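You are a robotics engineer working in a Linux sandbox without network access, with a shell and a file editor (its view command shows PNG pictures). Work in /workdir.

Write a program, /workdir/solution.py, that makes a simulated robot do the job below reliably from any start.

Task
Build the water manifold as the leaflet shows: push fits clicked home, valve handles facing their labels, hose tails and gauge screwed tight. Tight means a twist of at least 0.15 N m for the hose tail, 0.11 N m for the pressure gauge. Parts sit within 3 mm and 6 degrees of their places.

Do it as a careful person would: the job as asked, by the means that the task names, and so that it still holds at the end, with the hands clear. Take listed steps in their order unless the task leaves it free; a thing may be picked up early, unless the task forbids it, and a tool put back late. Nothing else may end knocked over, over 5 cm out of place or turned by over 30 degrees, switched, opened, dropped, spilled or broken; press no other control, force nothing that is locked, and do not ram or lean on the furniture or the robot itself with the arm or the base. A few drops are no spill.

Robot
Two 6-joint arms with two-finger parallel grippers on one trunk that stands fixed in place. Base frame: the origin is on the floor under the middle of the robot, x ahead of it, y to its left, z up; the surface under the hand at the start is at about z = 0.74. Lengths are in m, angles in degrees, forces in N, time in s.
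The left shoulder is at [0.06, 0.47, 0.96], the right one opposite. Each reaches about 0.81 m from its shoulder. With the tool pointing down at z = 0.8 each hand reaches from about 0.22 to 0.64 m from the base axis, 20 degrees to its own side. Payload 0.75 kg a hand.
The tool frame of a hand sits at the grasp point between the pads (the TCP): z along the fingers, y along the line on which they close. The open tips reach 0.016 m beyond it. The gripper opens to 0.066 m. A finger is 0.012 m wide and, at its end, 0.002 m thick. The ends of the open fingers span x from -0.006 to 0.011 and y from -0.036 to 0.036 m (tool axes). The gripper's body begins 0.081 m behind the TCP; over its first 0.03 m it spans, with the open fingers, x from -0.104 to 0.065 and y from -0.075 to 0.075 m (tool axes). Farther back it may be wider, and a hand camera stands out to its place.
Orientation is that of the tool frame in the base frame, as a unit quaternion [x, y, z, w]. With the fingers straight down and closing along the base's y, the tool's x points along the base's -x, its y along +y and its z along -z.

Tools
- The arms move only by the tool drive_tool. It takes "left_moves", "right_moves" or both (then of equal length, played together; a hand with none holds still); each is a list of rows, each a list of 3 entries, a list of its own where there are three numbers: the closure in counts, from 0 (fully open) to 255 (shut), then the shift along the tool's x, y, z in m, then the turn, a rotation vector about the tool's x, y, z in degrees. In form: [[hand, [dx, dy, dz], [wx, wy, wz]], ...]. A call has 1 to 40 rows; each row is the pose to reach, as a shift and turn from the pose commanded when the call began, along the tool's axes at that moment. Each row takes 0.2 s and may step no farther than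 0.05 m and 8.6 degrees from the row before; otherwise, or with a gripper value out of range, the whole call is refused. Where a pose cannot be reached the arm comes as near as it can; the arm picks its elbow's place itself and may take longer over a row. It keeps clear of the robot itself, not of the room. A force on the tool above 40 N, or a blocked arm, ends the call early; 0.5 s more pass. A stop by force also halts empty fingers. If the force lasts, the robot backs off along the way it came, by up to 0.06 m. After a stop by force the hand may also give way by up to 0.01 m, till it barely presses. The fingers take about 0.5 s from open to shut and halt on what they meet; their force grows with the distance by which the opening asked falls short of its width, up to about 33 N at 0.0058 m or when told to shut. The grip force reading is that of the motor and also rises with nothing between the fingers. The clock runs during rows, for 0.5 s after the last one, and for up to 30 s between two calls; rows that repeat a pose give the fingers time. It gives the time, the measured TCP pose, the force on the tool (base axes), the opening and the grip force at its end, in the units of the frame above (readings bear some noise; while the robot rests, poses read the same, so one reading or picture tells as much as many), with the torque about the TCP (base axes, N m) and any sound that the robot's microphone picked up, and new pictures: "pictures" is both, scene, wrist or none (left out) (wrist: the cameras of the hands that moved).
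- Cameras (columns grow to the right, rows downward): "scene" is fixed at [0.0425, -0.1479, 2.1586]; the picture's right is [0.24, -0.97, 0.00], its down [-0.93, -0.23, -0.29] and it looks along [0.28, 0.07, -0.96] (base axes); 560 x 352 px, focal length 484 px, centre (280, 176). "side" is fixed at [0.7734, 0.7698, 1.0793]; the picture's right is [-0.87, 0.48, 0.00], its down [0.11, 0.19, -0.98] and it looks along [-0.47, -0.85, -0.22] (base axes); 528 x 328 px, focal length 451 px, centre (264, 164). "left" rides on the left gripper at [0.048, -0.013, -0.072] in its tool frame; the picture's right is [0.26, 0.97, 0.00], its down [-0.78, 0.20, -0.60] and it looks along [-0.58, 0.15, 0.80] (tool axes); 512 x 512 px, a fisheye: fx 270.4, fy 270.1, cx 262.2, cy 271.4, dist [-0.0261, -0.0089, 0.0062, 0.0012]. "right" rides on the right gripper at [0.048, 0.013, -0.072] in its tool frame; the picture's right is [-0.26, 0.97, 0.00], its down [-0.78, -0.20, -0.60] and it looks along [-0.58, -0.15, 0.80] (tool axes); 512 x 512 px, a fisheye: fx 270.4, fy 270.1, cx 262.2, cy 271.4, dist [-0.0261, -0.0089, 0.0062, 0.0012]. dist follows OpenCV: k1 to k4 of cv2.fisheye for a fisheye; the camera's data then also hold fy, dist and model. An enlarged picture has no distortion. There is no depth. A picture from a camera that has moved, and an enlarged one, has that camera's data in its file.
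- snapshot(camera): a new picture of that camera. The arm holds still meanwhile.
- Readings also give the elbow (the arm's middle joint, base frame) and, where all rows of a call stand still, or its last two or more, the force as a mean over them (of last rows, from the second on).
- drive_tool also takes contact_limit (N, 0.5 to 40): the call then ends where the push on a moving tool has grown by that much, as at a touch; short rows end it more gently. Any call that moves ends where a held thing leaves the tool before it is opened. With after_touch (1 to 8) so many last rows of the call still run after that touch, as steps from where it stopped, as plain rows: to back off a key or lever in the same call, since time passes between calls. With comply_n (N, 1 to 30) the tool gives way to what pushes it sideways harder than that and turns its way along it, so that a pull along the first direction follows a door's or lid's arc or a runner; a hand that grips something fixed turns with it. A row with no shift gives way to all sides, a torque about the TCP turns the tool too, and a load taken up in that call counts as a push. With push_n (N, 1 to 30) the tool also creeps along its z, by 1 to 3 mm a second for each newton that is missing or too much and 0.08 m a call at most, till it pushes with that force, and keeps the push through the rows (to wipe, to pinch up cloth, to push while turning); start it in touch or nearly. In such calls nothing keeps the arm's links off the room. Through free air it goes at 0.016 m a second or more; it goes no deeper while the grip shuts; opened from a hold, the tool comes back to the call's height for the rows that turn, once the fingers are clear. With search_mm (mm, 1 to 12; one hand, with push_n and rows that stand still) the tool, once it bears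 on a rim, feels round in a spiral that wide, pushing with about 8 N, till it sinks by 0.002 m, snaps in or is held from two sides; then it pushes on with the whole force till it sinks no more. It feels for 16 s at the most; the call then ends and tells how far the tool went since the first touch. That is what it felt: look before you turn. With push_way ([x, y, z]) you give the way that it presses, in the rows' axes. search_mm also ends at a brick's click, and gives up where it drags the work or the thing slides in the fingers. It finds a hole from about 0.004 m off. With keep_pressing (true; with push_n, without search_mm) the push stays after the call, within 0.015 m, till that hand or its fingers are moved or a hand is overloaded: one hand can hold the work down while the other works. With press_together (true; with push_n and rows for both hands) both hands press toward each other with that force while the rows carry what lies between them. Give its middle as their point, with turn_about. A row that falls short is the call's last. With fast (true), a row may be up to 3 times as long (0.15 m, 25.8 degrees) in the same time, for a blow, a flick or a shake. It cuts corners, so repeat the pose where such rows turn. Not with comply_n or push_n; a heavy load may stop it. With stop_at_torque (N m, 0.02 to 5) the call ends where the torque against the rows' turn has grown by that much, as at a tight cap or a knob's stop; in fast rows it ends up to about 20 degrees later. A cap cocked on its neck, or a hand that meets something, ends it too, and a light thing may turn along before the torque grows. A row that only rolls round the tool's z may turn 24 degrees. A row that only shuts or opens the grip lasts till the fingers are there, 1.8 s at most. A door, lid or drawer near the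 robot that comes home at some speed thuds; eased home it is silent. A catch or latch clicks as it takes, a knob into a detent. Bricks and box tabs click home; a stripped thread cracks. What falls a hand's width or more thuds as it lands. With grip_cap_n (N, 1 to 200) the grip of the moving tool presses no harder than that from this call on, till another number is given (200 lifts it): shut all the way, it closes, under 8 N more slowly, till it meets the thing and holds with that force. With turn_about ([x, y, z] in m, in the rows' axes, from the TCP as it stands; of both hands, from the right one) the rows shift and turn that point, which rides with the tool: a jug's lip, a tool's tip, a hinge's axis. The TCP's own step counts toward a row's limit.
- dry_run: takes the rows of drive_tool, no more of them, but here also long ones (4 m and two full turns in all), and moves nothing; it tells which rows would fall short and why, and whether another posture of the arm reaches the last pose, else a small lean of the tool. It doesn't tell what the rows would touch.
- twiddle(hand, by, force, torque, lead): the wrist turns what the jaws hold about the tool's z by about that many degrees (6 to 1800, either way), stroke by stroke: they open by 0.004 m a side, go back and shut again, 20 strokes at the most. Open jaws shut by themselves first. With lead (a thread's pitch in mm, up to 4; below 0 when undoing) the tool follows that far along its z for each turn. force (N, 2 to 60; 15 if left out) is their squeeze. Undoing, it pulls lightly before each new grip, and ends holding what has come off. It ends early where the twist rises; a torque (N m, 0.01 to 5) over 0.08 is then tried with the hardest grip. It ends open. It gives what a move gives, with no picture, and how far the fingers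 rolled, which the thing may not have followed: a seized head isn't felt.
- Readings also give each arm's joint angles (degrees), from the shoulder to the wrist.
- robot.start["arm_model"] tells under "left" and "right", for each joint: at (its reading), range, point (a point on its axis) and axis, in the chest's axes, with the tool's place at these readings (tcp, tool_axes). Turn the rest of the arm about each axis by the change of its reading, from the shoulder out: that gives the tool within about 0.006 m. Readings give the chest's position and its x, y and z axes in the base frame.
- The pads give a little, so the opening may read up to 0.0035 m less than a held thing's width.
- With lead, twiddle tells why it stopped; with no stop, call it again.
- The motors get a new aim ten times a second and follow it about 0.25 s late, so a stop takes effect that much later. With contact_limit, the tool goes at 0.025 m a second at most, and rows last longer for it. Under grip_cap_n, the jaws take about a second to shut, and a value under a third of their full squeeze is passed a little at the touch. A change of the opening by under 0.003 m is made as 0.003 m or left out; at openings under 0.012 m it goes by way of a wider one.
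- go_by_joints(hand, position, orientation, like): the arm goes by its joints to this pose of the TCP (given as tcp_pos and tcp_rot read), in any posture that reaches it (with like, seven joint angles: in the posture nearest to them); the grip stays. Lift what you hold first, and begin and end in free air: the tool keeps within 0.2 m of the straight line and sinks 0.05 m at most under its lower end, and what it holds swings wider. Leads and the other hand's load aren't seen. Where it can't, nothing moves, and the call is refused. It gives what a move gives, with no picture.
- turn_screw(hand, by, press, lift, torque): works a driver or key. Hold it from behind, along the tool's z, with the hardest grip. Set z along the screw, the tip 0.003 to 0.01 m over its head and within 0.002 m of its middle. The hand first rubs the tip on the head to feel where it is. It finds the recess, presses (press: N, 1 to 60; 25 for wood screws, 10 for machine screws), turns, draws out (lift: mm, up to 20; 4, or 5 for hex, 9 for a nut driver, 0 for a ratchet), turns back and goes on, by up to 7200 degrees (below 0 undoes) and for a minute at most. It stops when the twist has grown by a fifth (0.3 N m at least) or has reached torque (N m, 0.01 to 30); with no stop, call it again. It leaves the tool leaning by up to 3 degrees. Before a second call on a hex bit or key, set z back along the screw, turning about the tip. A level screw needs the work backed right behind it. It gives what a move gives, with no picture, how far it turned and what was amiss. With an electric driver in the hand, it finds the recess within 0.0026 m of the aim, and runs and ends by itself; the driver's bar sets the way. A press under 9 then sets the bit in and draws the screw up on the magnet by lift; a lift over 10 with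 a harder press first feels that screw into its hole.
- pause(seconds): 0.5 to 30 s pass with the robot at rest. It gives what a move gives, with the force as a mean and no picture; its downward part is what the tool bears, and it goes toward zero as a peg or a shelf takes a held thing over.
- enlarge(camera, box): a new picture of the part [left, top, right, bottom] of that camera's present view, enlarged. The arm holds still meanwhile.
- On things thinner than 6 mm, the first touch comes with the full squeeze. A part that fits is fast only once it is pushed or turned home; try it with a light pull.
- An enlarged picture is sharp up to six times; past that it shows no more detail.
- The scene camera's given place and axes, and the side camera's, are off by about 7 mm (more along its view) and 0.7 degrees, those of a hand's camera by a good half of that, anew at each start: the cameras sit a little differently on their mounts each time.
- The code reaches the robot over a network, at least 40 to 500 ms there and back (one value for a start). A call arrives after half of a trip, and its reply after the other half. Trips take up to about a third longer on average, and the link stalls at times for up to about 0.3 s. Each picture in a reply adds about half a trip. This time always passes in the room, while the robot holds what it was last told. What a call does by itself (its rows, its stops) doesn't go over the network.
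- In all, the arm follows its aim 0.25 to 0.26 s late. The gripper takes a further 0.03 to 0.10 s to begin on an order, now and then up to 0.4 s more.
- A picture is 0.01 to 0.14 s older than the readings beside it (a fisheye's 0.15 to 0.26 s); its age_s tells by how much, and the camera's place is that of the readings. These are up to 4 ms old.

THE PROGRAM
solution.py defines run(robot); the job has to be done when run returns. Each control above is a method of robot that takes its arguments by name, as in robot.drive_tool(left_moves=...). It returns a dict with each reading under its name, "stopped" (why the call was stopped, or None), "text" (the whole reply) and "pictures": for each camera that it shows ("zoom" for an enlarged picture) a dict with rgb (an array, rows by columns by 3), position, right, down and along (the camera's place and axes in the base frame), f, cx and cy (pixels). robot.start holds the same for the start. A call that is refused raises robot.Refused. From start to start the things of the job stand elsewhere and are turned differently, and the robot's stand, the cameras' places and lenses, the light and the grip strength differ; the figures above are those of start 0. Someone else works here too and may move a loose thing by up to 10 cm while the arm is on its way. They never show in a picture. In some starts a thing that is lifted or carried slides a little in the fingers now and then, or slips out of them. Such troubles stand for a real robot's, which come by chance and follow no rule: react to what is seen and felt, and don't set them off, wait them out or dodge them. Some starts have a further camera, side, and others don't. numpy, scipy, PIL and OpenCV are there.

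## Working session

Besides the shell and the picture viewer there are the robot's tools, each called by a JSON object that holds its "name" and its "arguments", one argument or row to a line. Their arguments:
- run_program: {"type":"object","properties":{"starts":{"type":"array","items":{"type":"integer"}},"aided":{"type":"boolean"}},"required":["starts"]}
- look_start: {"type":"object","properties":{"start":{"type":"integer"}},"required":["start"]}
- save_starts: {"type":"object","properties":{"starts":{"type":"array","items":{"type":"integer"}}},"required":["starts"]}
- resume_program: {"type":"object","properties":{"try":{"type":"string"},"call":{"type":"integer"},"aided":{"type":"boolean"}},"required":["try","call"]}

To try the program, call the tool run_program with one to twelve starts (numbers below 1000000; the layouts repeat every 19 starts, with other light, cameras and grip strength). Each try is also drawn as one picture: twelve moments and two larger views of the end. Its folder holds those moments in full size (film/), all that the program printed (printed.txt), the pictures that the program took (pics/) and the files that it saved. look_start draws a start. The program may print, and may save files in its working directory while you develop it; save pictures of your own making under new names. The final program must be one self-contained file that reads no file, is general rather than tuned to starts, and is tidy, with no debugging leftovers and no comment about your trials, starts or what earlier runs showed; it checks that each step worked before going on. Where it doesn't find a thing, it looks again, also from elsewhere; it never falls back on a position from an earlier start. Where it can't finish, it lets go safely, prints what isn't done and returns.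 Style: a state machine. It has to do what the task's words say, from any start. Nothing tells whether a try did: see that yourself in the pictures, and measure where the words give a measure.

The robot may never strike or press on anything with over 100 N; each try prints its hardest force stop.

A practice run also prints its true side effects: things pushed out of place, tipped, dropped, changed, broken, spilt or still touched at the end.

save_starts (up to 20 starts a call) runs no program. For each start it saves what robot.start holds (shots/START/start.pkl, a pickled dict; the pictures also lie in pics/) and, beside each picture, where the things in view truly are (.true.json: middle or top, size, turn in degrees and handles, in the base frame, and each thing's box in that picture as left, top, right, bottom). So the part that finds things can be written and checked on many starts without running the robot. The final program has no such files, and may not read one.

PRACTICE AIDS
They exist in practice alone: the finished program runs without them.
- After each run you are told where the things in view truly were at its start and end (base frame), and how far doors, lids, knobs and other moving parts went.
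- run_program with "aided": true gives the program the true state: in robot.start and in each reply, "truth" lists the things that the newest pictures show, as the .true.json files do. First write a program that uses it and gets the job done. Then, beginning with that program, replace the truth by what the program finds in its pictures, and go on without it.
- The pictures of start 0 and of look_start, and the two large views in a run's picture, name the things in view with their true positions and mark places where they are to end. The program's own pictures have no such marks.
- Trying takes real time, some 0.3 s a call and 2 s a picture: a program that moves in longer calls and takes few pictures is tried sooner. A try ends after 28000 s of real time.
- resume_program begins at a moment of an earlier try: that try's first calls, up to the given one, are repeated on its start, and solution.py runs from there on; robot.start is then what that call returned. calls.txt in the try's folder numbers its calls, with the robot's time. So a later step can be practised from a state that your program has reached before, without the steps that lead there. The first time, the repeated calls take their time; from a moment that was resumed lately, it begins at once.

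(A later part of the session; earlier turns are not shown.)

```bash
cd /workdir; cat src/50_planning.py
```

```text
# ---------------------------------------------------------------------------------- planning
BACK_OFF, LIFT = 0.055, 0.045       # the straight ways to and from a grip
FAR = 0.03                          # a gap wider than this is as good as any
FINGER_GAPS = (0.008, 0.004)        # between an open finger and the part, at each side
AZIMUTHS = np.arange(0, 360, 15.0)
LEANS = (0, 15, 30, 40, 50, 58, 66, 75, 85, 95, 110, 125, 140, 160, 180)
PLATFORM = box((-400, 205), (-620, 620), (0, 855))      # the robot's own, in the base frame


class Part:
    """One part, where it is, and how far it has got: loose, held, laid (in its place) or fast."""

    def __init__(self, kind, T, *others):
        self.kind, self.T, self.state, self.solids = kind, T, 'loose', kind.solids
        self.others = others        # poses that would look much the same from where it was seen

    @property
    def middle(self):
        return apply(self.T, self.kind.middle)

    def blocks(self):
        return [block.moved(self.T) for block in self.kind.blocks]


def part_spheres(kind, in_hand):
    """A group of spheres, like those of the hand, for a part that it holds."""
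    spheres = [(0, 0, z, kind.radius + 2 * MM) for z in np.linspace(6 * MM, kind.length - 6 * MM, 5)]
    if not kind.is_round:
        spheres += [(-0.03, 0, z, 0.01) for z in (0.018, 0.033, 0.048)]
    spheres = np.array(spheres)
    return np.c_[apply(in_hand, spheres[:, :3]), spheres[:, 3], np.zeros(len(spheres))]


def clearance(tools, opening, blocks, groups=HAND):
    """The least gap between the blocks and the hand at each of these poses."""
    gaps = np.full(len(tools), FAR)
    if not len(tools):
        return gaps
    position, axes = tools[:, :3, 3], np.ascontiguousarray(np.swapaxes(tools[:, :3, :3], 1, 2))
    blocks = [b for b in blocks if b.distance(position[::1 + len(tools) // 400]).min() < 0.3]
    for group in groups:
        centre = group[:, :3].mean(0)
        size = (norm(group[:, :3] - centre, axis=1) + group[:, 3]).max()
        origin = position + axes[:, 1] * np.reshape(group[0, 4] * opening / 2, (-1, 1))
        middles = origin + centre @ axes
        for block in blocks:
            i = np.flatnonzero((block.distance(middles) - size < gaps) & (gaps > -2 * MM))
            if len(i):
                points = origin[i, None] + group[:, :3] @ axes[i]
                found = block.distance(points.reshape(-1, 3)).reshape(len(i), -1) - group[:, 3]
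                gaps[i] = np.minimum(gaps[i], found.min(1))
    return gaps


def forearm_clearance(arm, q, blocks):
    frames = joint_frames(arm.side, q + arm.offsets)
    elbow, wrist = (apply(inv(arm.board), frames[k][:, :3, 3]) for k in (2, 3))
    points = np.concatenate([wrist + t * (elbow - wrist) for t in (0.15, 0.35, 0.6)])
    tall = [b for b in blocks if b.frame[2, 3] + norm(b.half) > 0.09]
    return np.min([b.distance(points) for b in tall], 0).reshape(3, -1).min(0) - 0.04


def gap_cost(gap):
    return np.where(gap > 0, 3 * np.exp(-np.maximum(gap, 0) / 0.0025), np.inf)


def turning_cost(angle):
    return np.where(np.abs(wrap(angle)) < 1, 0, 2 + np.abs(wrap(angle)) / 90)


def joint_cost(q):
    """How near joint angles are to a limit, to full stretch or to the wrist's singularity."""
    pitch = np.abs(q[..., 4])
    cost = (np.maximum(48 - q[..., 2], 0) / 14) ** 2 + (np.maximum(25 - pitch, 0) / 14) ** 2
    cost += (np.maximum(np.abs(q[..., [3, 5]]) - 140, 0) ** 2).sum(-1) / 900 + 0.4 * (q[..., 4] < 0)
    return np.where(((q > LOWEST) & (q < HIGHEST)).all(-1) & (pitch > LEAST_PITCH), cost, np.inf)


def posture_costs(arm, tools, ways):
    """The cost of reaching each tool pose and the poses on the ways from it, and the joints for it."""
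    cost, joints = np.full(len(tools), np.inf), np.zeros((len(tools), 6))
    wrist = apply(arm.board, tools[:, :3, 3] - HAND_LENGTH * tools[:, :3, 2])
    i = np.flatnonzero((norm(wrist - SHOULDER[arm.side], axis=1) < 0.604) & (wrist[:, 0] > 0.13))
    plain = arm.joints(np.stack([tools[i]] + [way(tools[i]) for way in ways]), False)
    flipped = wrap((plain + arm.offsets) * [1, 1, 1, 1, -1, 1] + [0, 0, 0, 180, 0, 180]) - arm.offsets
    for q in (plain, flipped):
        each = joint_cost(q)
        smooth = (np.abs(q - q[0]).max((0, 2), initial=0) < 50) & (q[..., 4] * q[0, :, 4] > 0).all(0)
        total = np.where(smooth, 0.6 * each[0] + 0.4 * each.max(0), np.inf)
        better = total < cost[i]
        cost[i[better]], joints[i[better]] = total[better], q[0, better]
    return cost, joints


def backed_off(tools):
    return tools @ shift(z=-BACK_OFF)


def lifted(tools):
    return shift(z=LIFT) @ tools


def pad_point(back):
    """The middle of the pads, so far from the TCP toward the tips."""
    return shift(2.5 * MM + 0.1 * back, 0, back)


def open_width(width, gap):
    return np.minimum(width + 2 * gap, WIDEST)


class Grips:
    """The ways to hold a kind of part: tool poses in its frame, by style and by azimuth about its axis."""

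    def __init__(self, kind):
        styles = np.array([(*station, lean, roll, back) for station in kind.stations for lean in LEANS
                           for roll in (0, 180) for back in kind.backs])
        z, radius, cost, self.lean, self.roll, back = styles.T
        self.width = 2 * radius
        held = tool_turn(AZIMUTHS, self.lean[:, None], self.roll[:, None])
        self.poses = shift(z=z[:, None]) @ held @ inv(pad_point(back))[:, None]
        n = 1 if kind.is_round else len(AZIMUTHS)
        tools, width = self.poses[:, :n].reshape(-1, 4, 4), np.repeat(self.width, n)
        gap = np.full(len(tools), -FAR)
        i = np.flatnonzero(clearance(tools, width + 0.002, kind.blocks, FACES) > 0.5 * MM)
        gap[i] = np.min([clearance(tools[i] @ shift(z=-k * 0.012), width[i] + 0.008, kind.blocks) for k in range(3)], 0)
        self.cost = (cost + (back / 0.01) ** 2 / 2)[:, None] + gap_cost(gap + 0.5 * MM).reshape(-1, n) + 0 * AZIMUTHS
        self.usable = np.isfinite(self.cost).any(1, keepdims=True)
        self.blind = (1.5 * (self.roll > 0) * (self.lean > 10) + 0.4 * (self.lean < 25))[:, None]     # a poor view


class Planner:
    """Chooses grips, places to set parts down and paths, clear of everything known."""

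    def __init__(self, arms):
        self.arms = arms
        self.parts = []
        self.leaflet = []
        self.grips = {kind: Grips(kind) for kind in KINDS if kind not in VALVES}
        self.grips.update(dict.fromkeys(VALVES, Grips(VALVES[0])))

    def obstacles(self, *spared):
        """All but the supports, grown a little: a finger may brush a support, but nothing else."""
        blocks = FIXTURES[len(SUPPORTS):] + self.leaflet + [PLATFORM.moved(inv(self.arms[0].board))]
        blocks += [b for part in self.parts if part not in spared and part.state != 'held' for b in part.blocks()]
        return [Block(b.frame, b.half + 1.5 * MM, b.is_round) for b in blocks]

    def hold_costs(self, arm, tools, width, blocks, ways=(backed_off, lifted)):
        """For tool poses that hold a part so wide: their cost, their joints and how wide to open there."""
        cost, joints = posture_costs(arm, tools, ways)
        width, opening = np.full(len(tools), width), np.zeros(len(tools))
        i = np.flatnonzero(np.isfinite(cost))
        shut = clearance(tools[i], width[i], SUPPORTS + blocks)
        cost[i[shut <= 0]] = np.inf
        i, shut = i[shut > 0], shut[shut > 0]
        if len(i):
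            shut = np.minimum(shut, forearm_clearance(arm, joints[i], blocks))
        best = np.full(len(i), np.inf)
        for extra, gap in zip((0, 0.8), FINGER_GAPS):
            k = np.flatnonzero(best > extra + gap_cost(shut))
            wide, at = open_width(width[i[k]], gap), tools[i[k]]
            free = np.minimum(shut[k], clearance(at, wide, SUPPORTS + blocks))
            for back in (0.015, 0.035):
                free = np.minimum(free, clearance(at @ shift(z=-back), wide, blocks))
            total = extra + gap_cost(free)
            better = total < best[k]
            best[k[better]], opening[i[k[better]]] = total[better], wide[better]
        cost[i] += best
        return cost + 3 * tools[:, 2, 1] ** 2 + np.maximum(tools[:, 2, 2] + 0.45, 0), joints, opening

    def grip_costs(self, arm, kind, places, blocks, wanted, **options):
        """Tables by place, style and azimuth: the cost of the wanted grips, their joints and their opening."""
        grips, index = self.grips[kind], []
        for n, place in enumerate(places):
            up = place[2] @ grips.poses
            lowest = np.min([up @ point for point in ((0.054, 0, -0.076, 1), (-0.1, 0, -0.111, 1))], 0)
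            style, azimuth = np.nonzero(wanted & (up[..., 2] < 0.4) & (np.abs(up[..., 1]) < 0.75) & (lowest > 0.018))
            index.append(np.c_[0 * style + n, style, azimuth])
        n, style, azimuth = index = tuple(np.vstack(index).T)
        tools = np.array(places)[n] @ grips.poses[style, azimuth]
        shape = (len(places),) + grips.cost.shape
        tables = np.full(shape, np.inf, np.float32), np.zeros(shape + (6,), np.float32), np.zeros(shape, np.float32)
        for table, values in zip(tables, self.hold_costs(arm, tools, grips.width[style], blocks, **options)):
            table[index] = values
        return tables

    def pick_costs(self, arm, kind, places, blocks, wanted=True):
        """Costs by what stays the same while a part is carried: a round part's azimuth does not."""
        own = self.grips[kind].cost
        table = self.grip_costs(arm, kind, places, blocks, wanted & np.isfinite(own))[0] + own
        return table.min(-1, keepdims=True) if kind.is_round else table

    def fit_costs(self, arm, kind, goal, blocks):
        """The same for a part's place in the manifold, where a valve may still be turned."""
        grips = self.grips[kind]
        table = self.grip_costs(arm, kind, [goal], blocks, grips.usable)[0][0] + grips.blind
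        if kind.is_round:
            return (table + grips.cost).min(-1, keepdims=True)
        return grips.cost + (table[:, None] + turning_cost(AZIMUTHS - AZIMUTHS[:, None])).min(-1)

    def spots(self, part):
        """Free places on the board, spread along it, each with the room around it."""
        x, y = np.meshgrid(np.arange(-0.16, 0.125, 0.01), np.arange(-0.37, 0.375, 0.01))
        points = np.c_[x.ravel(), y.ravel(), np.full(x.size, (BOARD_TOP + 9) * MM)]
        room = np.min([b.distance(points) for b in SUPPORTS[2:] + self.obstacles(part)], 0)
        room = np.minimum(room, 0.035 + np.minimum(0.165 - np.abs(points[:, 0] + 0.02), 0.4 - np.abs(points[:, 1])))
        worth = np.minimum(room, 0.075) - 0.012 * (points[:, 0] > 0.06) - 0.02 * np.abs(points[:, 1])
        spots = []
        while len(spots) < 7 and worth.max() > 0:
            k = worth.argmax()
            spots.append((shift(*points[k, :2], BOARD_TOP * MM), room[k]))
            worth[norm(points - points[k], axis=1) < 0.085] = 0
        return spots

    def rests(self, part):
        """Ways to set a part down for a new grip, and a cost for each."""
        kind, rests = part.kind, []
        for spot, room in self.spots(part):
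            if room > np.hypot(*kind.corners[:, :2].T).max() + 0.008:
                stand = {'riser': 0.6, 'washer': 0.3, 'gauge': 0.8}.get(kind.family, 0)
                rests += [(spot @ rz(yaw) @ kind.upright, stand) for yaw in AZIMUTHS[::24 if kind.is_round else 2]]
            if room > np.hypot(kind.length / 2, kind.radius) + 0.012 and kind is not WASHER:
                lying = min(kind.lying, key=lambda T: norm(T[2, :3] - part.T[2, :3]))
                rests += [(spot @ rz(yaw) @ lying, 0.5) for yaw in AZIMUTHS[::3]]
        return [T for T, _ in rests], np.array([cost for _, cost in rests])

    def route(self, part, goal, spared=()):
        """The first leg of the cheapest way to bring a part to the goal, with up to two new grips.

        Gives the cost, the arm and where to take the part; with no goal, any free place will do."""
        kind, blocks, regrip = part.kind, self.obstacles(part, *spared), 3.0
        picks = [self.pick_costs(arm, kind, [part.T], blocks)[0] for arm in self.arms]
        best = np.inf, None, None
        if not any(np.isfinite(pick).any() for pick in picks):
            return best
        if goal is not None:
            fits = [self.fit_costs(arm, kind, goal, blocks) for arm in self.arms]
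            best = min((((pick + fit).min(), arm, goal) for arm, pick, fit in zip(self.arms, picks, fits)),
                       key=lambda option: option[0])
        places, extra = self.rests(part)
        for regrips in (1, 2):
            if best[0] < regrip * regrips + 2.5 or not places:
                break
            wanted = [np.isfinite(pick) for pick in picks]
            if goal is not None:
                wanted = [w | np.isfinite(fit) | (regrips > 1) for w, fit in zip(wanted, fits)]
            rests = [self.pick_costs(arm, kind, places, blocks, w) for arm, w in zip(self.arms, wanted)]
            if goal is None:
                onward = extra + np.where(norm(np.array(places)[:, :2, 3] - part.T[:2, 3], axis=1) < 0.07, 9, 0)
            else:
                onward = extra + regrip + np.min([(rest + fit).min((1, 2)) for rest, fit in zip(rests, fits)], 0)
            if regrips > 1:
                onward = extra + regrip + np.min([(rest + (rest + onward[:, None, None]).min(0)).min((1, 2))
                                                  for rest in rests], 0)
            for arm, pick, rest in zip(self.arms, picks, rests):
                total = (pick + rest).min((1, 2)) + onward
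                if total.min() < best[0]:
                    best = total.min(), arm, places[total.argmin()]
        return best if np.isfinite(best[0]) else (np.inf, None, None)

    def grip(self, arm, part, place, fitting, near=None):
        """The best grip that takes a part to that place: tool pose, joints, width and opening."""
        kind, blocks = part.kind, self.obstacles(part)
        grips = self.grips[kind]
        put = self.fit_costs(arm, kind, place, blocks) if fitting else self.pick_costs(arm, kind, [place], blocks)[0]
        cost, joints, opening = (table[0] for table in
                                 self.grip_costs(arm, kind, [part.T], blocks, np.isfinite(put + grips.cost)))
        total = cost + grips.cost + put + (0 if near is None else np.abs(joints - near).max(-1) / 40)
        key = np.unravel_index(total.argmin(), total.shape)
        if not np.isfinite(total[key]):
            return None
        return part.T @ grips.poses[key], joints[key].astype(float), grips.width[key[0]], float(opening[key])

    def placing(self, arm, part, in_hand, width, place, fitting):
        """How to hold a part at a place, given how it sits in the hand: tool pose, joints and opening."""
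        turns = np.arange(0, 360, 5.0) if part.kind.is_round or fitting else np.zeros(1)
        tools = place @ rz(turns) @ inv(in_hand)
        cost, joints, opening = self.hold_costs(arm, tools, width, self.obstacles(part))
        k = (cost + (0 if part.kind.is_round else turning_cost(turns))).argmin()
        return (tools[k], joints[k], opening[k]) if np.isfinite(cost[k]) else None

    def stroke(self, part, angle):
        """The best grip to turn a standing part about its axis by the angle, or as far as one stroke goes.

        Gives the arm, the tool's pose, its joints, the width, the opening and the stroke's angle."""
        grips, best = self.grips[part.kind], (np.inf, None)
        step, needed = int(np.sign(angle)), int(np.ceil(abs(angle) / AZIMUTHS[1]))
        for arm in self.arms:
            cost, joints, opening = (table[0] for table in self.grip_costs(
                arm, part.kind, [part.T], self.obstacles(part), grips.usable & (grips.lean[:, None] < 100),
                ways=(backed_off,)))
            smooth = np.abs(np.roll(joints, -step, 1) - joints).max(-1) < 40
            worst, narrowest = cost, opening
            for k in range(1, min(needed, 16) + 1):
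                worst = np.where(np.roll(smooth, (1 - k) * step, 1), np.maximum(worst, np.roll(cost, -k * step, 1)), np.inf)
                narrowest = np.minimum(narrowest, np.roll(opening, -k * step, 1))
                total = worst + grips.cost + grips.blind + 1.5 * np.log2(np.ceil(needed / k))
                key = np.unravel_index(total.argmin(), total.shape)
                if total[key] < best[0]:
                    best = total[key], (arm, part.T @ grips.poses[key], joints[key].astype(float), grips.width[key[0]],
                                        float(narrowest[key]), step * min(abs(angle), k * AZIMUTHS[1]))
        return best[1]

    def path(self, arm, goal, load=()):
        """Joint angles to go by, from where the arm is to the goal; load holds a held part's spheres."""
        blocks, groups = SUPPORTS + self.obstacles(), HAND + list(load)
        nodes = [arm.q, goal]
        for leg in ([(0, 1)], None):
            if leg is None:
                nodes += self.waypoints(arm, arm.q) + self.waypoints(arm, goal)
                leg = list(itertools.combinations(range(len(nodes)), 2))
            a, b = np.array(nodes)[np.array(leg).T]
            t = np.linspace(0, 1, 25)[:, None, None]
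            q = a + t * (b - a)
            tools = arm.tool(q.reshape(-1, 6))
            gap = np.minimum(clearance(tools, arm.opening, blocks, groups),
                             forearm_clearance(arm, q.reshape(-1, 6), blocks)).reshape(len(t), -1)
            tcp = tools[:, :3, 3].reshape(len(t), -1, 3)
            travelled = np.minimum(norm(tcp - tcp[0], axis=2), norm(tcp - tcp[-1], axis=2))
            needed = np.minimum(0.8 * np.minimum(gap[0], gap[-1]) - 2 * MM + 0.2 * travelled, 0.022)
            fine = (gap > needed).all(0) & (norm(tcp - tcp[0] - t * (tcp[-1] - tcp[0]), axis=2).max(0) < 0.17)
            fine &= tcp[..., 2].min(0) > np.minimum(tcp[0, :, 2], tcp[-1, :, 2]) - 0.035
            graph = np.zeros((len(nodes), len(nodes)))
            graph[tuple(np.array(leg).T)] = fine * (50 + np.abs(b - a).max(1) + 3000 * (FAR - gap.min(0)))
            before = dijkstra(graph, directed=False, indices=1, return_predecessors=True)[1]
            if before[0] >= 0:
                path, k = [], 0
                while k != 1:
                    k = before[k]
                    path.append(nodes[k])
                return path
        raise Trouble(f'no free path for the {arm.side} arm')

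    @staticmethod
    def waypoints(arm, q):
        """Postures above that one, the higher ones also drawn in toward the shoulder."""
        tool, shoulder = arm.tool(q), apply(inv(arm.board), SHOULDER[arm.side])
        inward = unit((shoulder - tool[:3, 3])[:2])
        tools = np.array([shift(*(inward * back), up) @ tool for back, up in
                          ((0, 0.05), (0.02, 0.12), (0.07, 0.2), (0.1, 0.06))])
        found = [p for p in arm.joints(tools, q[4] < 0) if ((p > LOWEST) & (p < HIGHEST)).all()]
        wrists = q[3:], (0, 60, 0), (q[3], np.copysign(12, q[4]), q[5])
        return found + [np.r_[q[0], -12, 100, wrist] for wrist in wrists]
```

```bash
cd /workdir; cat src/60_survey.py
```

```text
# ------------------------------------------------------------------- the view from overhead
TABLE_HEIGHT = 0.74
WORK_AREA = (-0.24, 0.26), (-0.52, 0.52)
DETAIL = 0.8 * MM       # the size of a pixel on the table, in the stitched picture


def find_board(view):
    """The board's pose in the frame of a fixed camera, or None."""
    fits = []
    for y, x in itertools.product((0, 0.06, -0.06, 0.12, -0.12, 0.18, -0.18), (0.49, 0.43, 0.55)):
        guess = inv(view.stated) @ shift(x, y, TABLE_HEIGHT)
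        doubt = spread([25, 25, 6], [0.7, 0.7, 6])
        fits.append(align([view], BOARD, guess, doubt, [(TABLE, guess)]))
        if fits[-1].share > 0.75:
            break
    best = max(fits, key=lambda fit: fit.share)
    return best.T if best.share > 0.5 else None


def level_board(view, seen):
    """The board's pose in the base frame, from its pose in a fixed camera's frame."""
    T = view.stated @ seen
    return shift(T[0, 3], T[1, 3], TABLE_HEIGHT) @ rz(heading(T[:3, 0]))


def stitched_view(robot, camera, view, seen, area=WORK_AREA):
    """A sharp view of an area of the board, put together from enlarged pictures."""
    scale = np.clip(norm(seen[:3, 3]) / view.f / DETAIL, 1.5, 5)
    grid = np.array(list(itertools.product(*(np.linspace(*r, 30) for r in area), (0.02,))))
    uv = view.project(apply(seen, grid))
    uv = uv[view.shows(uv, 0)]
    if not len(uv):
        return None
    low, high = np.maximum(uv.min(0) - 4, 0).astype(int), np.minimum(uv.max(0) + 5, view.size).astype(int)
    size = tuple(((high - low) * scale).astype(int))
    focal, centre = view.focal * scale, (view.centre - low) * scale
    canvas = np.zeros(size[::-1] + (3,), np.uint8)

    def paste(tile, border):
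        k = focal / tile.focal
        move = np.c_[np.diag(k), centre - 0.5 - (tile.centre - 0.5) * k]
        cv2.warpAffine(tile.rgb, move, size, canvas, cv2.INTER_LINEAR, border)

    paste(view, cv2.BORDER_REPLICATE)
    counts = np.ceil((high - low) * scale / view.size - 0.15).clip(1).astype(int)
    step = (high - low) / counts
    for cell in itertools.product(*map(range, counts)):
        middle = low + step * (np.array(cell) + 0.5)
        if (np.abs(uv - middle) < step / 2).all(1).sum() > 2:
            half = view.size * ((step + 4) / view.size).max() / 2
            corner = np.clip(middle - half, 0, view.size - 2 * half)
            reply = robot.enlarge(camera=camera, box=np.r_[corner, corner + 2 * half].round().astype(int).tolist())
            paste(View(reply['pictures']['zoom']), cv2.BORDER_TRANSPARENT)
    right, down, along, position = view.stated[:3].T
    return View(dict(rgb=canvas, f=focal[0], fy=focal[1], cx=centre[0], cy=centre[1],
                     right=right, down=down, along=along, position=position))


# ------------------------------------------------------------------------- finding loose parts
MARGINS = (-1.5 * MM, 2 * MM, -4.5 * MM)      # a part close to a step may rest beside it or on its edge


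def distinct(kind, poses):
    """Those of the poses that differ from the ones before them."""
    kept = []
    for T in poses:
        if all(norm(apply(T, kind.corners) - apply(other, kind.corners), axis=1).max() > 3 * MM for other in kept):
            kept.append(T)
    return kept


def rest_doubt(kind, T, mm):
    """How a resting part may differ from its pose: mostly by a shift and a turn on the ground."""
    doubt = spread([mm, mm, 1], [3, 3, 8], inv(T) @ shift(*apply(T, kind.middle)))
    return doubt + spread(0, [0, 0, 6 * (not kind.is_round)])


def likelihood(looks, material):
    """The logarithm of how likely pixels are to show a material: lit, in shadow or in glare."""
    *rgb, hue, brightness = list(COLOURS.values())[material]
    best, seldom = np.float32(1), 1.7 if material in (MAT['table'], MAT['board']) else 1
    for light, glare, rarity in ((1, 0, 0), (0.7, 0, 0.7), (0.45, 0, 1.4), (0.28, 0, 2), (1, 50, 1.4), (1, 100, 2)):
        widths = np.array([hue / (1 + glare / 70) + 0.05 * (1 - light)] * 2 + [brightness], np.float32)
        d = (looks - features(np.minimum(np.multiply(rgb, light) + glare, 255))) / widths
        cost = 0.5 * np.einsum('...k,...k', d, d) + np.float32(np.log(widths.prod()) + rarity * seldom)
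        best = np.maximum(best, -cost)
    return best


class Evidence:
    """For each cell of a view and each material: does it show that rather than the known bodies (-1 to 1)?"""

    def __init__(self, view, seen, bodies):
        self.view, self.seen, self.bodies = view, seen, bodies
        self.step = max(1, int(2.2 * MM * view.f / abs(inv(seen)[2, 3])))
        rows, columns = np.mgrid[:view.size[1]:self.step, :view.size[0]:self.step]
        uv = np.stack([columns, rows], -1) + 0.5
        self.rays = view.rays(uv)
        depth, behind, _ = cast(bodies, self.rays.reshape(-1, 3))
        behind = behind.reshape(rows.shape)
        looks = view.smooth(0.8)[1][rows, columns]
        plain = (behind == MAT['board']) & view.shows(uv)
        looks = looks + LOOKS[MAT['board']] - np.median(looks[plain], 0) if plain.any() else looks
        self.points = apply(inv(seen), self.rays * np.minimum(depth, 9).reshape(rows.shape + (1,)))
        likely = np.array([likelihood(looks, material) for material in MAT.values()])
        known = np.ones(rows.shape, np.float32)
        for material in np.unique(behind):
            near = cv2.dilate((behind == material).astype(np.uint8), np.ones((3, 3), np.uint8))
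            known = np.maximum(known, near * likely[material])
        bright = view.smooth(0.8)[1][..., 2]
        rough = cv2.GaussianBlur(np.hypot(*np.gradient(bright)), (0, 0), self.step)[rows, columns]
        even = cv2.erode((behind == MAT['table']).astype(np.uint8), np.ones((5, 5), np.uint8))
        known += even * np.clip(2 - rough * self.step / 0.011, -4, 2)
        rival = np.maximum(likely.max(0) - likely - 1, 0)
        self.open = view.shows(uv, 2 * self.step) & ~np.isin(behind, [MAT[m] for m in ('unknown', 'finger')])
        gain = np.minimum(np.tanh((likely - known) / 2), 1 - np.tanh(rival / 5))
        self.gain = np.where(self.open, gain - 0.15, -0.15).astype(np.float32)

    def cells(self, points, materials):
        """Where the evidence for these materials at these points of the board lies in the flat table."""
        _, height, width = self.gain.shape
        column, row = np.moveaxis(self.view.project(apply(self.seen, points)) / self.step + 0.25, -1, 0).astype(int)
        return (materials * height + row.clip(0, height - 1)) * width + column.clip(0, width - 1)

    def explain(self, solids, T):
        """Takes what a body hides out of the evidence."""
        hidden = np.isfinite(cast([(solids, self.seen @ T)], self.rays.reshape(-1, 3))[0]).reshape(self.open.shape)
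        self.gain[:, hidden] = np.minimum(self.gain[:, hidden], -0.15)
        self.open = self.open & ~hidden
        self.bodies = self.bodies + [(solids, self.seen @ T)]

    def leaflet(self):
        """The leaflet's pose, from where paper gives way to table."""
        (_, side), across = np.array(LEAFLET[1]) * MM, np.linspace(-1, 1, 30)
        face = [(0, y * side, z) for y in 0.97 * across for z in (0.004, 0.01)]
        face += [(0, s * (side - d), z) for s in (-1, 1) for d in (0.005, 0.015) for z in np.linspace(0.01, 0.1, 8)]
        around = [(0, y * side, z) for y in 0.97 * across for z in (-0.006, -0.012)]
        around += [(0, s * (side + d), z) for s in (-1, 1) for d in (0.005, 0.015) for z in np.linspace(0.01, 0.1, 8)]
        signs = np.repeat([1, -1], len(face))
        best = np.array([0.2, 0, 0])
        for reach, n in (((0.08, 0.24, 18), 21), ((0.012, 0.03, 3), 9)):
            trials = best + np.array(list(itertools.product(*(np.linspace(-r, r, n) for r in reach))))
            poses = shift(trials[:, 0], trials[:, 1]) @ rz(trials[:, 2]) @ ry(LEAFLET_LEAN)
            points = np.einsum('nij,kj->nki', poses[:, :3, :3], face + around) + poses[:, None, :3, 3]
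            score = self.gain.flat[self.cells(points, MAT['paper'])] @ signs
            best, T = trials[score.argmax()], poses[score.argmax()]
        return T

    def seeds(self, kind):
        """Points around which the materials of a kind show."""
        pixels = kind.size * self.view.f / abs(inv(self.seen)[2, 3]) / self.step
        blobs, presence = {}, 0
        for rest in kind.rests:
            _, materials, weights = kind.template(self.seen @ rest)
            shares, product = np.bincount(materials, weights) / weights.sum(), 1
            for material in np.flatnonzero(shares > 0.05):
                if material not in blobs:
                    near, around = (cv2.GaussianBlur(self.gain[material].clip(0) ** 2, (0, 0), k * pixels)
                                    for k in (0.4, 1.2))
                    blobs[material] = (near - around).clip(0) + 0.003
                product = product * blobs[material] ** shares[material]
            presence = np.maximum(presence, product * (1 - 5 * kind.rarity(rest)))
        for (low, high), values in zip(WORK_AREA, np.moveaxis(self.points, -1, 0)):
            presence *= (values > low - 0.05) & (values < high + 0.05)
        seeds = []
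        while len(seeds) < 8 + 2 * kind.count and presence.max() > 0.01:
            row, column = np.unravel_index(presence.argmax(), presence.shape)
            seeds.append(self.points[row, column])
            cv2.circle(presence, (int(column), int(row)), int(pixels), 0, -1)
        return seeds

    def level(self, point, height):
        """The point at that height on the line of sight through a point."""
        eye = inv(self.seen)[:3, 3]
        return eye + (point - eye) * (height - eye[2]) / (point[2] - eye[2])

    def score(self, kind, T):
        points, materials, weights = kind.template(self.seen @ T)
        return self.gain.flat[self.cells(apply(T, points), materials)] @ weights

    def cover(self, kind, T):
        return self.score(kind, T) / kind.template(self.seen @ T)[2].sum()

    def scan(self, kind, seed):
        """For each way to rest, the best pose of a part near a seed, by falling score."""
        grid = np.mgrid[-6:7, -6:7].reshape(2, -1).T * max(kind.size / 12, 2 * MM)
        offsets, options = np.c_[grid, 0 * grid[:, 0]], []
        for rest in kind.rests:
            middle = self.level(seed, seed[2].clip(0, PLATE_TOP * MM) + apply(rest, kind.middle)[2])
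            moves = self.cells(middle + offsets, 0) - self.cells(middle, 0)
            scores = []
            for yaw in AZIMUTHS[:1 if kind.is_round and abs(rest[2, 2]) > 0.99 else None]:
                T = shift(*middle) @ rz(yaw) @ pose(rest[:3, :3], (0, 0, 0)) @ shift(*-kind.middle)
                points, materials, weights = kind.template(self.seen @ T)
                found = self.gain.take(self.cells(apply(T, points), materials) + moves[:, None], mode='clip') @ weights
                scores.append((found.max(), shift(*offsets[found.argmax()]) @ T))
            options += sorted(scores, key=lambda option: -option[0])[:1]
        return sorted(options, key=lambda option: -option[0])

    def lay(self, kind, T, margin):
        """The pose at rest that looks like T from this camera."""
        middle = apply(T, kind.middle)
        for _ in range(3):
            rest = at_rest(kind, T, margin)
            T = shift(*self.level(middle, apply(rest, kind.middle)[2]) - apply(T, kind.middle)) @ T
        return at_rest(kind, T, margin)

    def measure(self, kind, options):
        """Fits the poses of a scan to the picture's edges; gives the likely ones and the best share of edges."""
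        guesses = [T for score, T in options if score > 0.7 * options[0][0]][:3]
        guesses += [T @ shift(z=kind.length) @ ry(180) for T in guesses if kind.family == 'riser']
        fits = []
        for guess in guesses:
            for k, T in enumerate(distinct(kind, [self.lay(kind, guess, margin) for margin in MARGINS])):
                fit = align([self.view], kind.solids, self.seen @ T, rest_doubt(kind, T, 2), self.bodies)
                T = tidy(kind, inv(self.seen) @ fit.T)
                fits.append((fit.share + self.cover(kind, T) - 0.02 * k - kind.rarity(T), T, fit.share))
        fits.sort(key=lambda fit: -fit[0])
        return distinct(kind, [T for worth, T, _ in fits if worth > fits[0][0] - 0.25])[:5], fits[0][2]

    def parts(self, wanted):
        """Finds loose parts of the wanted kinds (one entry for each part), the most evident first."""
        wanted, found = list(wanted), []
        queue = [(np.inf, kind, seed, None) for kind in dict.fromkeys(wanted) for seed in self.seeds(kind)]
        while queue:
            queue.sort(key=lambda entry: entry[0])
            _, kind, seed, measured = queue.pop()
            if kind not in wanted:
                continue
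            if measured is None:
                options = self.scan(kind, seed)
                worth, T = options[0]
                if self.cover(kind, T) < 0.12:
                    continue
                if not queue or worth >= queue[-1][0]:
                    measured = self.measure(kind, options)
            if measured is not None:
                (T, *_), share = measured
                worth, cover = self.score(kind, T) * share ** 2, self.cover(kind, T)
                if cover < 0.12 or share < 0.5:
                    continue
                if not queue or worth >= queue[-1][0]:
                    log('  found', kind.name, round(worth), round(share, 2), round(cover, 2), (apply(T, kind.middle) * 1000).round())
                    wanted.remove(kind)
                    found.append(Part(kind, *measured[0]))
                    self.explain(kind.solids, T)
                    continue
            queue.append((worth, kind, seed, measured))
        return found
```

```bash
cd /workdir; cat src/70_hands.py; cat dev/log.py
```

```text
# ------------------------------------------------------------------------ looking and handling
PARKED = np.array([84.0, -40, 128, 0, 88, 0])


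class Hands:
    """Moves the arms among the parts, and looks through their cameras."""

    def __init__(self, robot, arms, plan):
        self.robot, self.arms, self.plan = robot, arms, plan
        self.held = self.in_hand = self.width = None

    def find_mount(self, arm):
        """Where the hand camera really sits, from where it sees the open finger tips.

        The brighter of two pictures, pixel by pixel, leaves little but the fingers dark."""
        picture = dict(arm.grip(WIDEST, 200, hold=1, pictures='wrist')['pictures'][arm.side])
        if self.robot.start[arm.side + '_opening'] > WIDEST - MM and arm.side in self.robot.start['pictures']:
            picture['rgb'] = np.maximum(picture['rgb'], self.robot.start['pictures'][arm.side]['rgb'])
        view = View(picture)
        stated = inv(view.stated) @ forward(arm.side, arm.q)
        tips = finger_solids(WIDEST, FINGER[:2], 0)
        starts = [search([view], tips, shift(z=k * 0.006) @ stated, spread(3, 0.1, inv(stated))) for k in range(-2, 3)]
        fits = [refine([view], tips, stated, spread(4, 0.3, inv(stated)), start=start) for start in starts]
        arm.mount = max(fits, key=lambda fit: fit.share).T

    def fixed(self):
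        """The solids of the board, with the bodies of the parts that are fast on it."""
        return BOARD + [part.solids[0].moved(part.T) for part in self.plan.parts if part.state == 'fast']

    def scenery(self, arm, *spared):
        """What the hand camera may see besides the fixed solids, as bodies for the fits."""
        seen = inv(arm.camera())
        bodies = [(finger_solids(arm.opening), arm.mount), (TABLE, seen)]
        for part in self.plan.parts:
            if part not in spared:
                T = arm.mount @ self.in_hand if part is self.held else seen @ part.T
                bodies.append((part.solids[part.state == 'fast':], T))
        return bodies

    def look(self, arm):
        """Takes a picture once the arm is at rest, and corrects the arm's calibration by the board in it."""
        if arm.side not in arm.reply.get('pictures', {}):
            arm.send([arm.command] * 2, pictures='wrist')
        view = View(arm.reply['pictures'][arm.side])
        doubt = 2 * arm.board_doubt() + spread(1.5, 0.5, arm.tool())
        at_hand = adjoint(inv(arm.tool())) @ doubt @ adjoint(inv(arm.tool())).T
        unsure = np.trace(at_hand[:3, :3]) > (4.5 * MM) ** 2
        for method in (refine, align)[int(unsure):]:
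            fit = method([view], self.fixed(), inv(arm.camera()), doubt, self.scenery(arm))
            if fit.share > 0.55 and fit.count > 60:
                arm.calibrate(fit)
                break
        return view

    def close_up(self, arm, view, points, margin):
        """An enlarged picture of some points on the board, with a margin around them."""
        seen = apply(inv(arm.camera()), np.reshape(points, (-1, 3)))
        uv, reach = view.project(seen), view.f * margin / norm(seen, axis=1)[:, None]
        low, high = (uv - reach).min(0), (uv + reach).max(0)
        half = np.clip((high - low).max() / 2, 45, 150)
        corner = np.clip((low + high) / 2 - half, 0, view.size - 2 * half)
        box = np.r_[corner, corner + 2 * half].round().astype(int).tolist()
        return View(self.robot.enlarge(camera=arm.side, box=box)['pictures']['zoom'])

    def travel(self, arm, q):
        load = [part_spheres(self.held.kind, self.in_hand)] if self.held else []
        for stop in self.plan.path(arm, q, load):
            arm.go(stop)

    def fit(self, arm, views, part, T, doubt, method=align):
        """Fits a part that is expected at T on the board; gives its pose there and the fit."""
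        seen = inv(arm.camera())
        others = BOARD + [p.solids[0].moved(p.T) for p in self.plan.parts if p.state == 'fast' and p is not part]
        fit = method(views, part.solids, seen @ T, doubt, self.scenery(arm, part) + [(others, seen)])
        return arm.camera() @ fit.T, fit

    def locate(self, arm, part):
        """Corrects a resting part's pose by a close look."""
        view = self.look(arm)
        close = self.close_up(arm, view, part.middle, part.kind.size + 0.012)
        doubt = spread([4, 4, 1.5], [3, 3, 8], inv(part.T) @ shift(*part.middle))
        T, fit = self.fit(arm, [close], part, part.T, doubt)
        if part.kind.family == 'riser':
            other = self.fit(arm, [close], part, T @ shift(z=part.kind.length) @ ry(180), doubt, refine)
            log('   flip', round(fit.share, 2), round(other[1].share, 2))
            T, fit = max((T, fit), other, key=lambda option: option[1].share)
        log('locate', part.kind.name, round(fit.share, 2), show(inv(shift(*part.middle)) @ T @ inv(part.T) @ shift(*part.middle)))
        if fit.share < part.kind.sure:
            raise Trouble(f'the {part.kind.name} is not where it was seen')
        part.T = tidy(part.kind, T)

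    def reach(self, arm, tool):
        """Moves the open fingers in around a part."""
        arm.line(tool @ shift(z=-0.03))
        arm.line(tool, pace=0.012)
        miss = arm.settle(np.zeros(3), tool[:3, 3], 1.2 * MM, 2)
        log('   reach miss', (miss * 1000).round(1), arm.bias.round(2))

    def clasp(self, arm, part, tool, width):
        """Shuts the fingers on a part."""
        arm.grip(0, part.kind.squeeze, hold=1)
        if not -0.007 < arm.opening - width < 0.003:
            raise Trouble(f'the fingers did not close on the {part.kind.name}')
        self.held, self.in_hand, self.width = part, inv(tool) @ part.T, width
        if part.kind is WASHER:
            across, squash = self.in_hand[1, :3] * [1, 1, 0], 1 - (arm.opening + 0.5 * MM) / width
            part.solids = [WASHER.solids[0].moved(pose(np.eye(3) - squash * np.outer(across, across), (0, 0, 0)))]

    def pick(self, arm, part, place, fitting):
        """Takes a part with a grip that suits the place it is bound for, and lifts it."""
        near = None
        for _ in range(4):
            grip = self.plan.grip(arm, part, place, fitting, near)
            if grip is None:
                raise Trouble(f'no grip on the {part.kind.name}')
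            tool, q, width, opening = grip
            if near is not None and np.abs(q - near).max() < 20:
                break
            self.travel(arm, arm.joints(backed_off(tool), q[4] < 0))
            arm.grip(opening, 200, hold=1, pictures='wrist')
            self.locate(arm, part)
            near = q
        if abs(arm.opening - opening) > 2 * MM:
            arm.grip(opening)
        self.reach(arm, tool)
        self.clasp(arm, part, tool, width)
        log('pick', part.kind.name, arm.side, 'width', width, arm.opening, arm.reply[arm.side + '_finger_force'])
        part.state = 'held'
        arm.line(lifted(arm.tool()), pace=0.015, hold=2, pictures='wrist')
        self.see_held(arm, self.look(arm), 3, 6)

    def see_held(self, arm, view, mm, degrees):
        """Measures how the held part sits between the fingers."""
        part, T = self.held, arm.tool() @ self.in_hand
        close = self.close_up(arm, view, apply(T, part.kind.corners), 0.006)
        doubt = spread([mm, 0.5, mm], [1, degrees, 1], inv(self.in_hand))
        if not part.kind.is_round:
            doubt += spread(0, [0, 0, degrees])
        T, fit = self.fit(arm, [close], part, T, doubt)
        log('held', part.kind.name, round(fit.share, 2), round(fit.count), show(inv(arm.tool()) @ T @ inv(self.in_hand)))
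        if fit.share < part.kind.sure:
            raise Trouble(f'the {part.kind.name} is not seen in the hand')
        self.in_hand = inv(arm.tool()) @ T

    def carry(self, arm, place, height, fitting=False):
        """Brings the held part over a place; gives the tool's pose there and how wide to open."""
        way = self.plan.placing(arm, self.held, self.in_hand, self.width, place, fitting)
        if way is None:
            raise Trouble(f'the {self.held.kind.name} cannot be held at its place')
        tool, q, opening = way
        self.travel(arm, arm.joints(lifted(tool), q[4] < 0))
        arm.line(shift(z=height) @ tool, hold=2, pictures='wrist')
        return tool, opening

    def let_go(self, arm, opening, state):
        """Opens the fingers and backs away along them."""
        part = self.held
        part.T, part.state, part.solids, self.held = arm.tool() @ self.in_hand, state, part.kind.solids, None
        arm.grip(opening, 200, hold=1)
        arm.line(backed_off(arm.tool()), pace=0.014, hold=2, pictures='wrist')

    def set_down(self, arm, place):
        tool, opening = self.carry(arm, place, 0.015)
        self.see_held(arm, self.look(arm), 1.5, 3)
        part = self.held
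        T = upright_to(tool @ self.in_hand, place)
        tool = T @ inv(self.in_hand)
        arm.line(shift(z=-0.3 * MM) @ tool, pace=0.005)
        log('set down', (arm.settle(self.in_hand[:3, 3], T[:3, 3] - [0, 0, 0.3 * MM], MM, 2) * 1000).round(1), arm.force.round(1))
        self.let_go(arm, opening, 'loose')
        part.T = place
        self.locate(arm, part)

    def seen_shift(self, arm, view, point):
        """How far from its nominal place this arm now finds a point of the manifold."""
        close = self.close_up(arm, view, point - [0, 0, 0.012], 0.03)
        doubt = arm.board_doubt() + spread(0.7, 0.1, shift(*point))
        fit = refine([view, close], self.fixed(), inv(arm.camera()), doubt, self.scenery(arm), reaches=(6, 3))
        log('   shift', round(fit.share, 2), round(fit.count), ((apply(arm.camera() @ fit.T, point) - point) * 1000).round(1))
        return shift(*(apply(arm.camera() @ fit.T, point) - point) * (fit.share > 0.4))

    def offer(self, arm, goal, height):
        """Lines the held part up over the mouth of its place, which lies so high over the goal.

        Gives the part's pose at the goal, as this arm finds it, and how wide to open there."""
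        tool, opening = self.carry(arm, goal, height + 0.008, True)
        view = self.look(arm)
        self.see_held(arm, view, 1.5, 3)
        place = upright_to(tool @ self.in_hand, self.seen_shift(arm, view, goal[:3, 3] + [0, 0, height]) @ goal)
        arm.line(shift(z=height + 0.003) @ place @ inv(self.in_hand), pace=0.004)
        arm.settle(self.in_hand[:3, 3], place[:3, 3] + [0, 0, height + 0.002], 0.8 * MM, 2)
        return place, opening

    def height(self, arm, place):
        return (arm.tool() @ self.in_hand)[2, 3] - place[2, 3]

    def bearing_down(self, arm, place, force):
        """The wrench about the TCP of a push down the axis of a place."""
        return np.r_[0, 0, -force, np.cross(place[:3, 3] - arm.tool()[:3, 3], [0, 0, -force])]

    def push(self, arm, place, force, aside=(0, 0)):
        """Pushes the held part a step down toward its place, with about that force."""
        tool = shift(*aside, self.height(arm, place) - 0.003) @ place @ inv(self.in_hand)
        arm.follow([arm.joints(tool)], hold=1, wrench=self.bearing_down(arm, place, force))
        state(arm, self, place, f'push {force}')

    def ease(self, arm):
        """Takes the push off, and leaves the hand where it is."""
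        arm.way *= 0.3
        arm.follow([arm.q], wrench=np.zeros(6))

    def take_standing(self, part, angle):
        """Puts open fingers around a part on the manifold, to turn it by the angle or a part of it.

        Gives the arm, the tool's pose, the width, the opening and the angle of one stroke."""
        stroke = self.plan.stroke(part, angle)
        if stroke is None:
            raise Trouble(f'no grip to turn the {part.kind.name}')
        arm, tool, q, width, opening, angle = stroke
        self.make_room(arm)
        self.travel(arm, arm.joints(backed_off(tool), q[4] < 0))
        arm.grip(opening, 200, hold=1, pictures='wrist')
        moved = self.seen_shift(arm, self.look(arm), part.middle)
        self.reach(arm, moved @ tool)
        log('  stroke', arm.side, 'lean', angle_between(tool[:3, 2], [0, 0, -1]).round(), 'w', width, 'a', angle, q.round())
        return arm, moved @ part.T, moved @ tool, width, opening, angle

    def make_room(self, arm):
        for other in self.arms:
            if other is not arm and np.abs(other.q - PARKED).max() > 5:
                self.travel(other, PARKED)

    @staticmethod
    def swing(arm, axis, tool, start, end, **options):
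        """Turns the tool about an upright axis from one angle to another; gives the angle reached."""
        angles = np.linspace(start, end, int(abs(end - start) / 6.5) + 2)[1:]
        arm.follow(arm.joints(axis @ rz(angles) @ inv(axis) @ tool), **options)
        middle = (start + end) / 2
        return middle + wrap(heading((arm.tool() @ inv(tool))[:3, 0]) - middle)
import sys,pickle,time
sys.path.insert(0,'/workdir/dev')
LOG=open('log.txt','w'); CLOCK=[0.0]; CALLS=[]; SAID=[]
def log(*a): print(f'{CLOCK[0]:6.1f}',*a,file=LOG,flush=True)
def show(T):
    d=untwist(T); return f'{(d[:3]*1000).round(1)} {deg(d[3:]).round(1)}'
np.set_printoptions(suppress=True,linewidth=200,precision=3)
_take=Arm.take
def take(arm,reply):
    r=_take(arm,reply); CLOCK[0]=reply.get('t',CLOCK[0])
    if reply.get('stopped'): log('STOP',reply['stopped'])
    for line in reply.get('text','').splitlines():
        if line.startswith('heard') or not line.startswith(('t:','left_','right_','chest','truth','stopped')) and line.strip() and 'joints allow' not in line: log('  TEXT',line[:200])
    CALLS.append((CLOCK[0],arm.side,getattr(arm,'command',None),arm.q,arm.force,arm.torque,arm.way.copy(),arm.bias.copy(),arm.opening))
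    return r
Arm.take=take
def state(arm,H,goal,t):
    T=arm.tool()@H.in_hand; log('   ',t,show(inv(shift(*goal[:3,3]))@T@inv(goal)@shift(*goal[:3,3])),'F',arm.force.round(1),'T',arm.torque.round(2))
FITS=[]
_fit=Hands.fit
def fit_(H,arm,views,part,T,doubt,method=align):
    T2,f=_fit(H,arm,views,part,T,doubt,method)
    if f.share<0.55:
        import truth
        seen=inv(arm.camera()); o=H.scenery(arm,part)+[(BOARD,seen)]
        FITS.append(truth.label(truth.draw(views[-1],[(part.solids,seen@T,(255,0,0)),(part.solids,f.T,(0,255,0))],o,gamma=0.6),f'{CLOCK[0]:.0f} {part.kind.name} {f.share:.2f}'))
    return T2,f
Hands.fit=fit_
_path=Planner.path
def path_(plan,arm,goal,load=()):
    try: return _path(plan,arm,goal,load)
    except Trouble:
        pickle.dump(dict(parts=[(p.kind.name,p.T,p.state) for p in plan.parts],leaflet=[(b.frame,b.half) for b in plan.leaflet],arm=(arm.side,arm.q,arm.board,arm.offsets,arm.opening),goal=goal,load=load),open(f'path{CLOCK[0]:.0f}.pkl','wb')); raise
Planner.path=path_
def wrap_up():
    import truth
    pickle.dump(CALLS,open('calls.pkl','wb'))
    if FITS: truth.sheet(FITS[:20],4,'fits.png',0.7)
```

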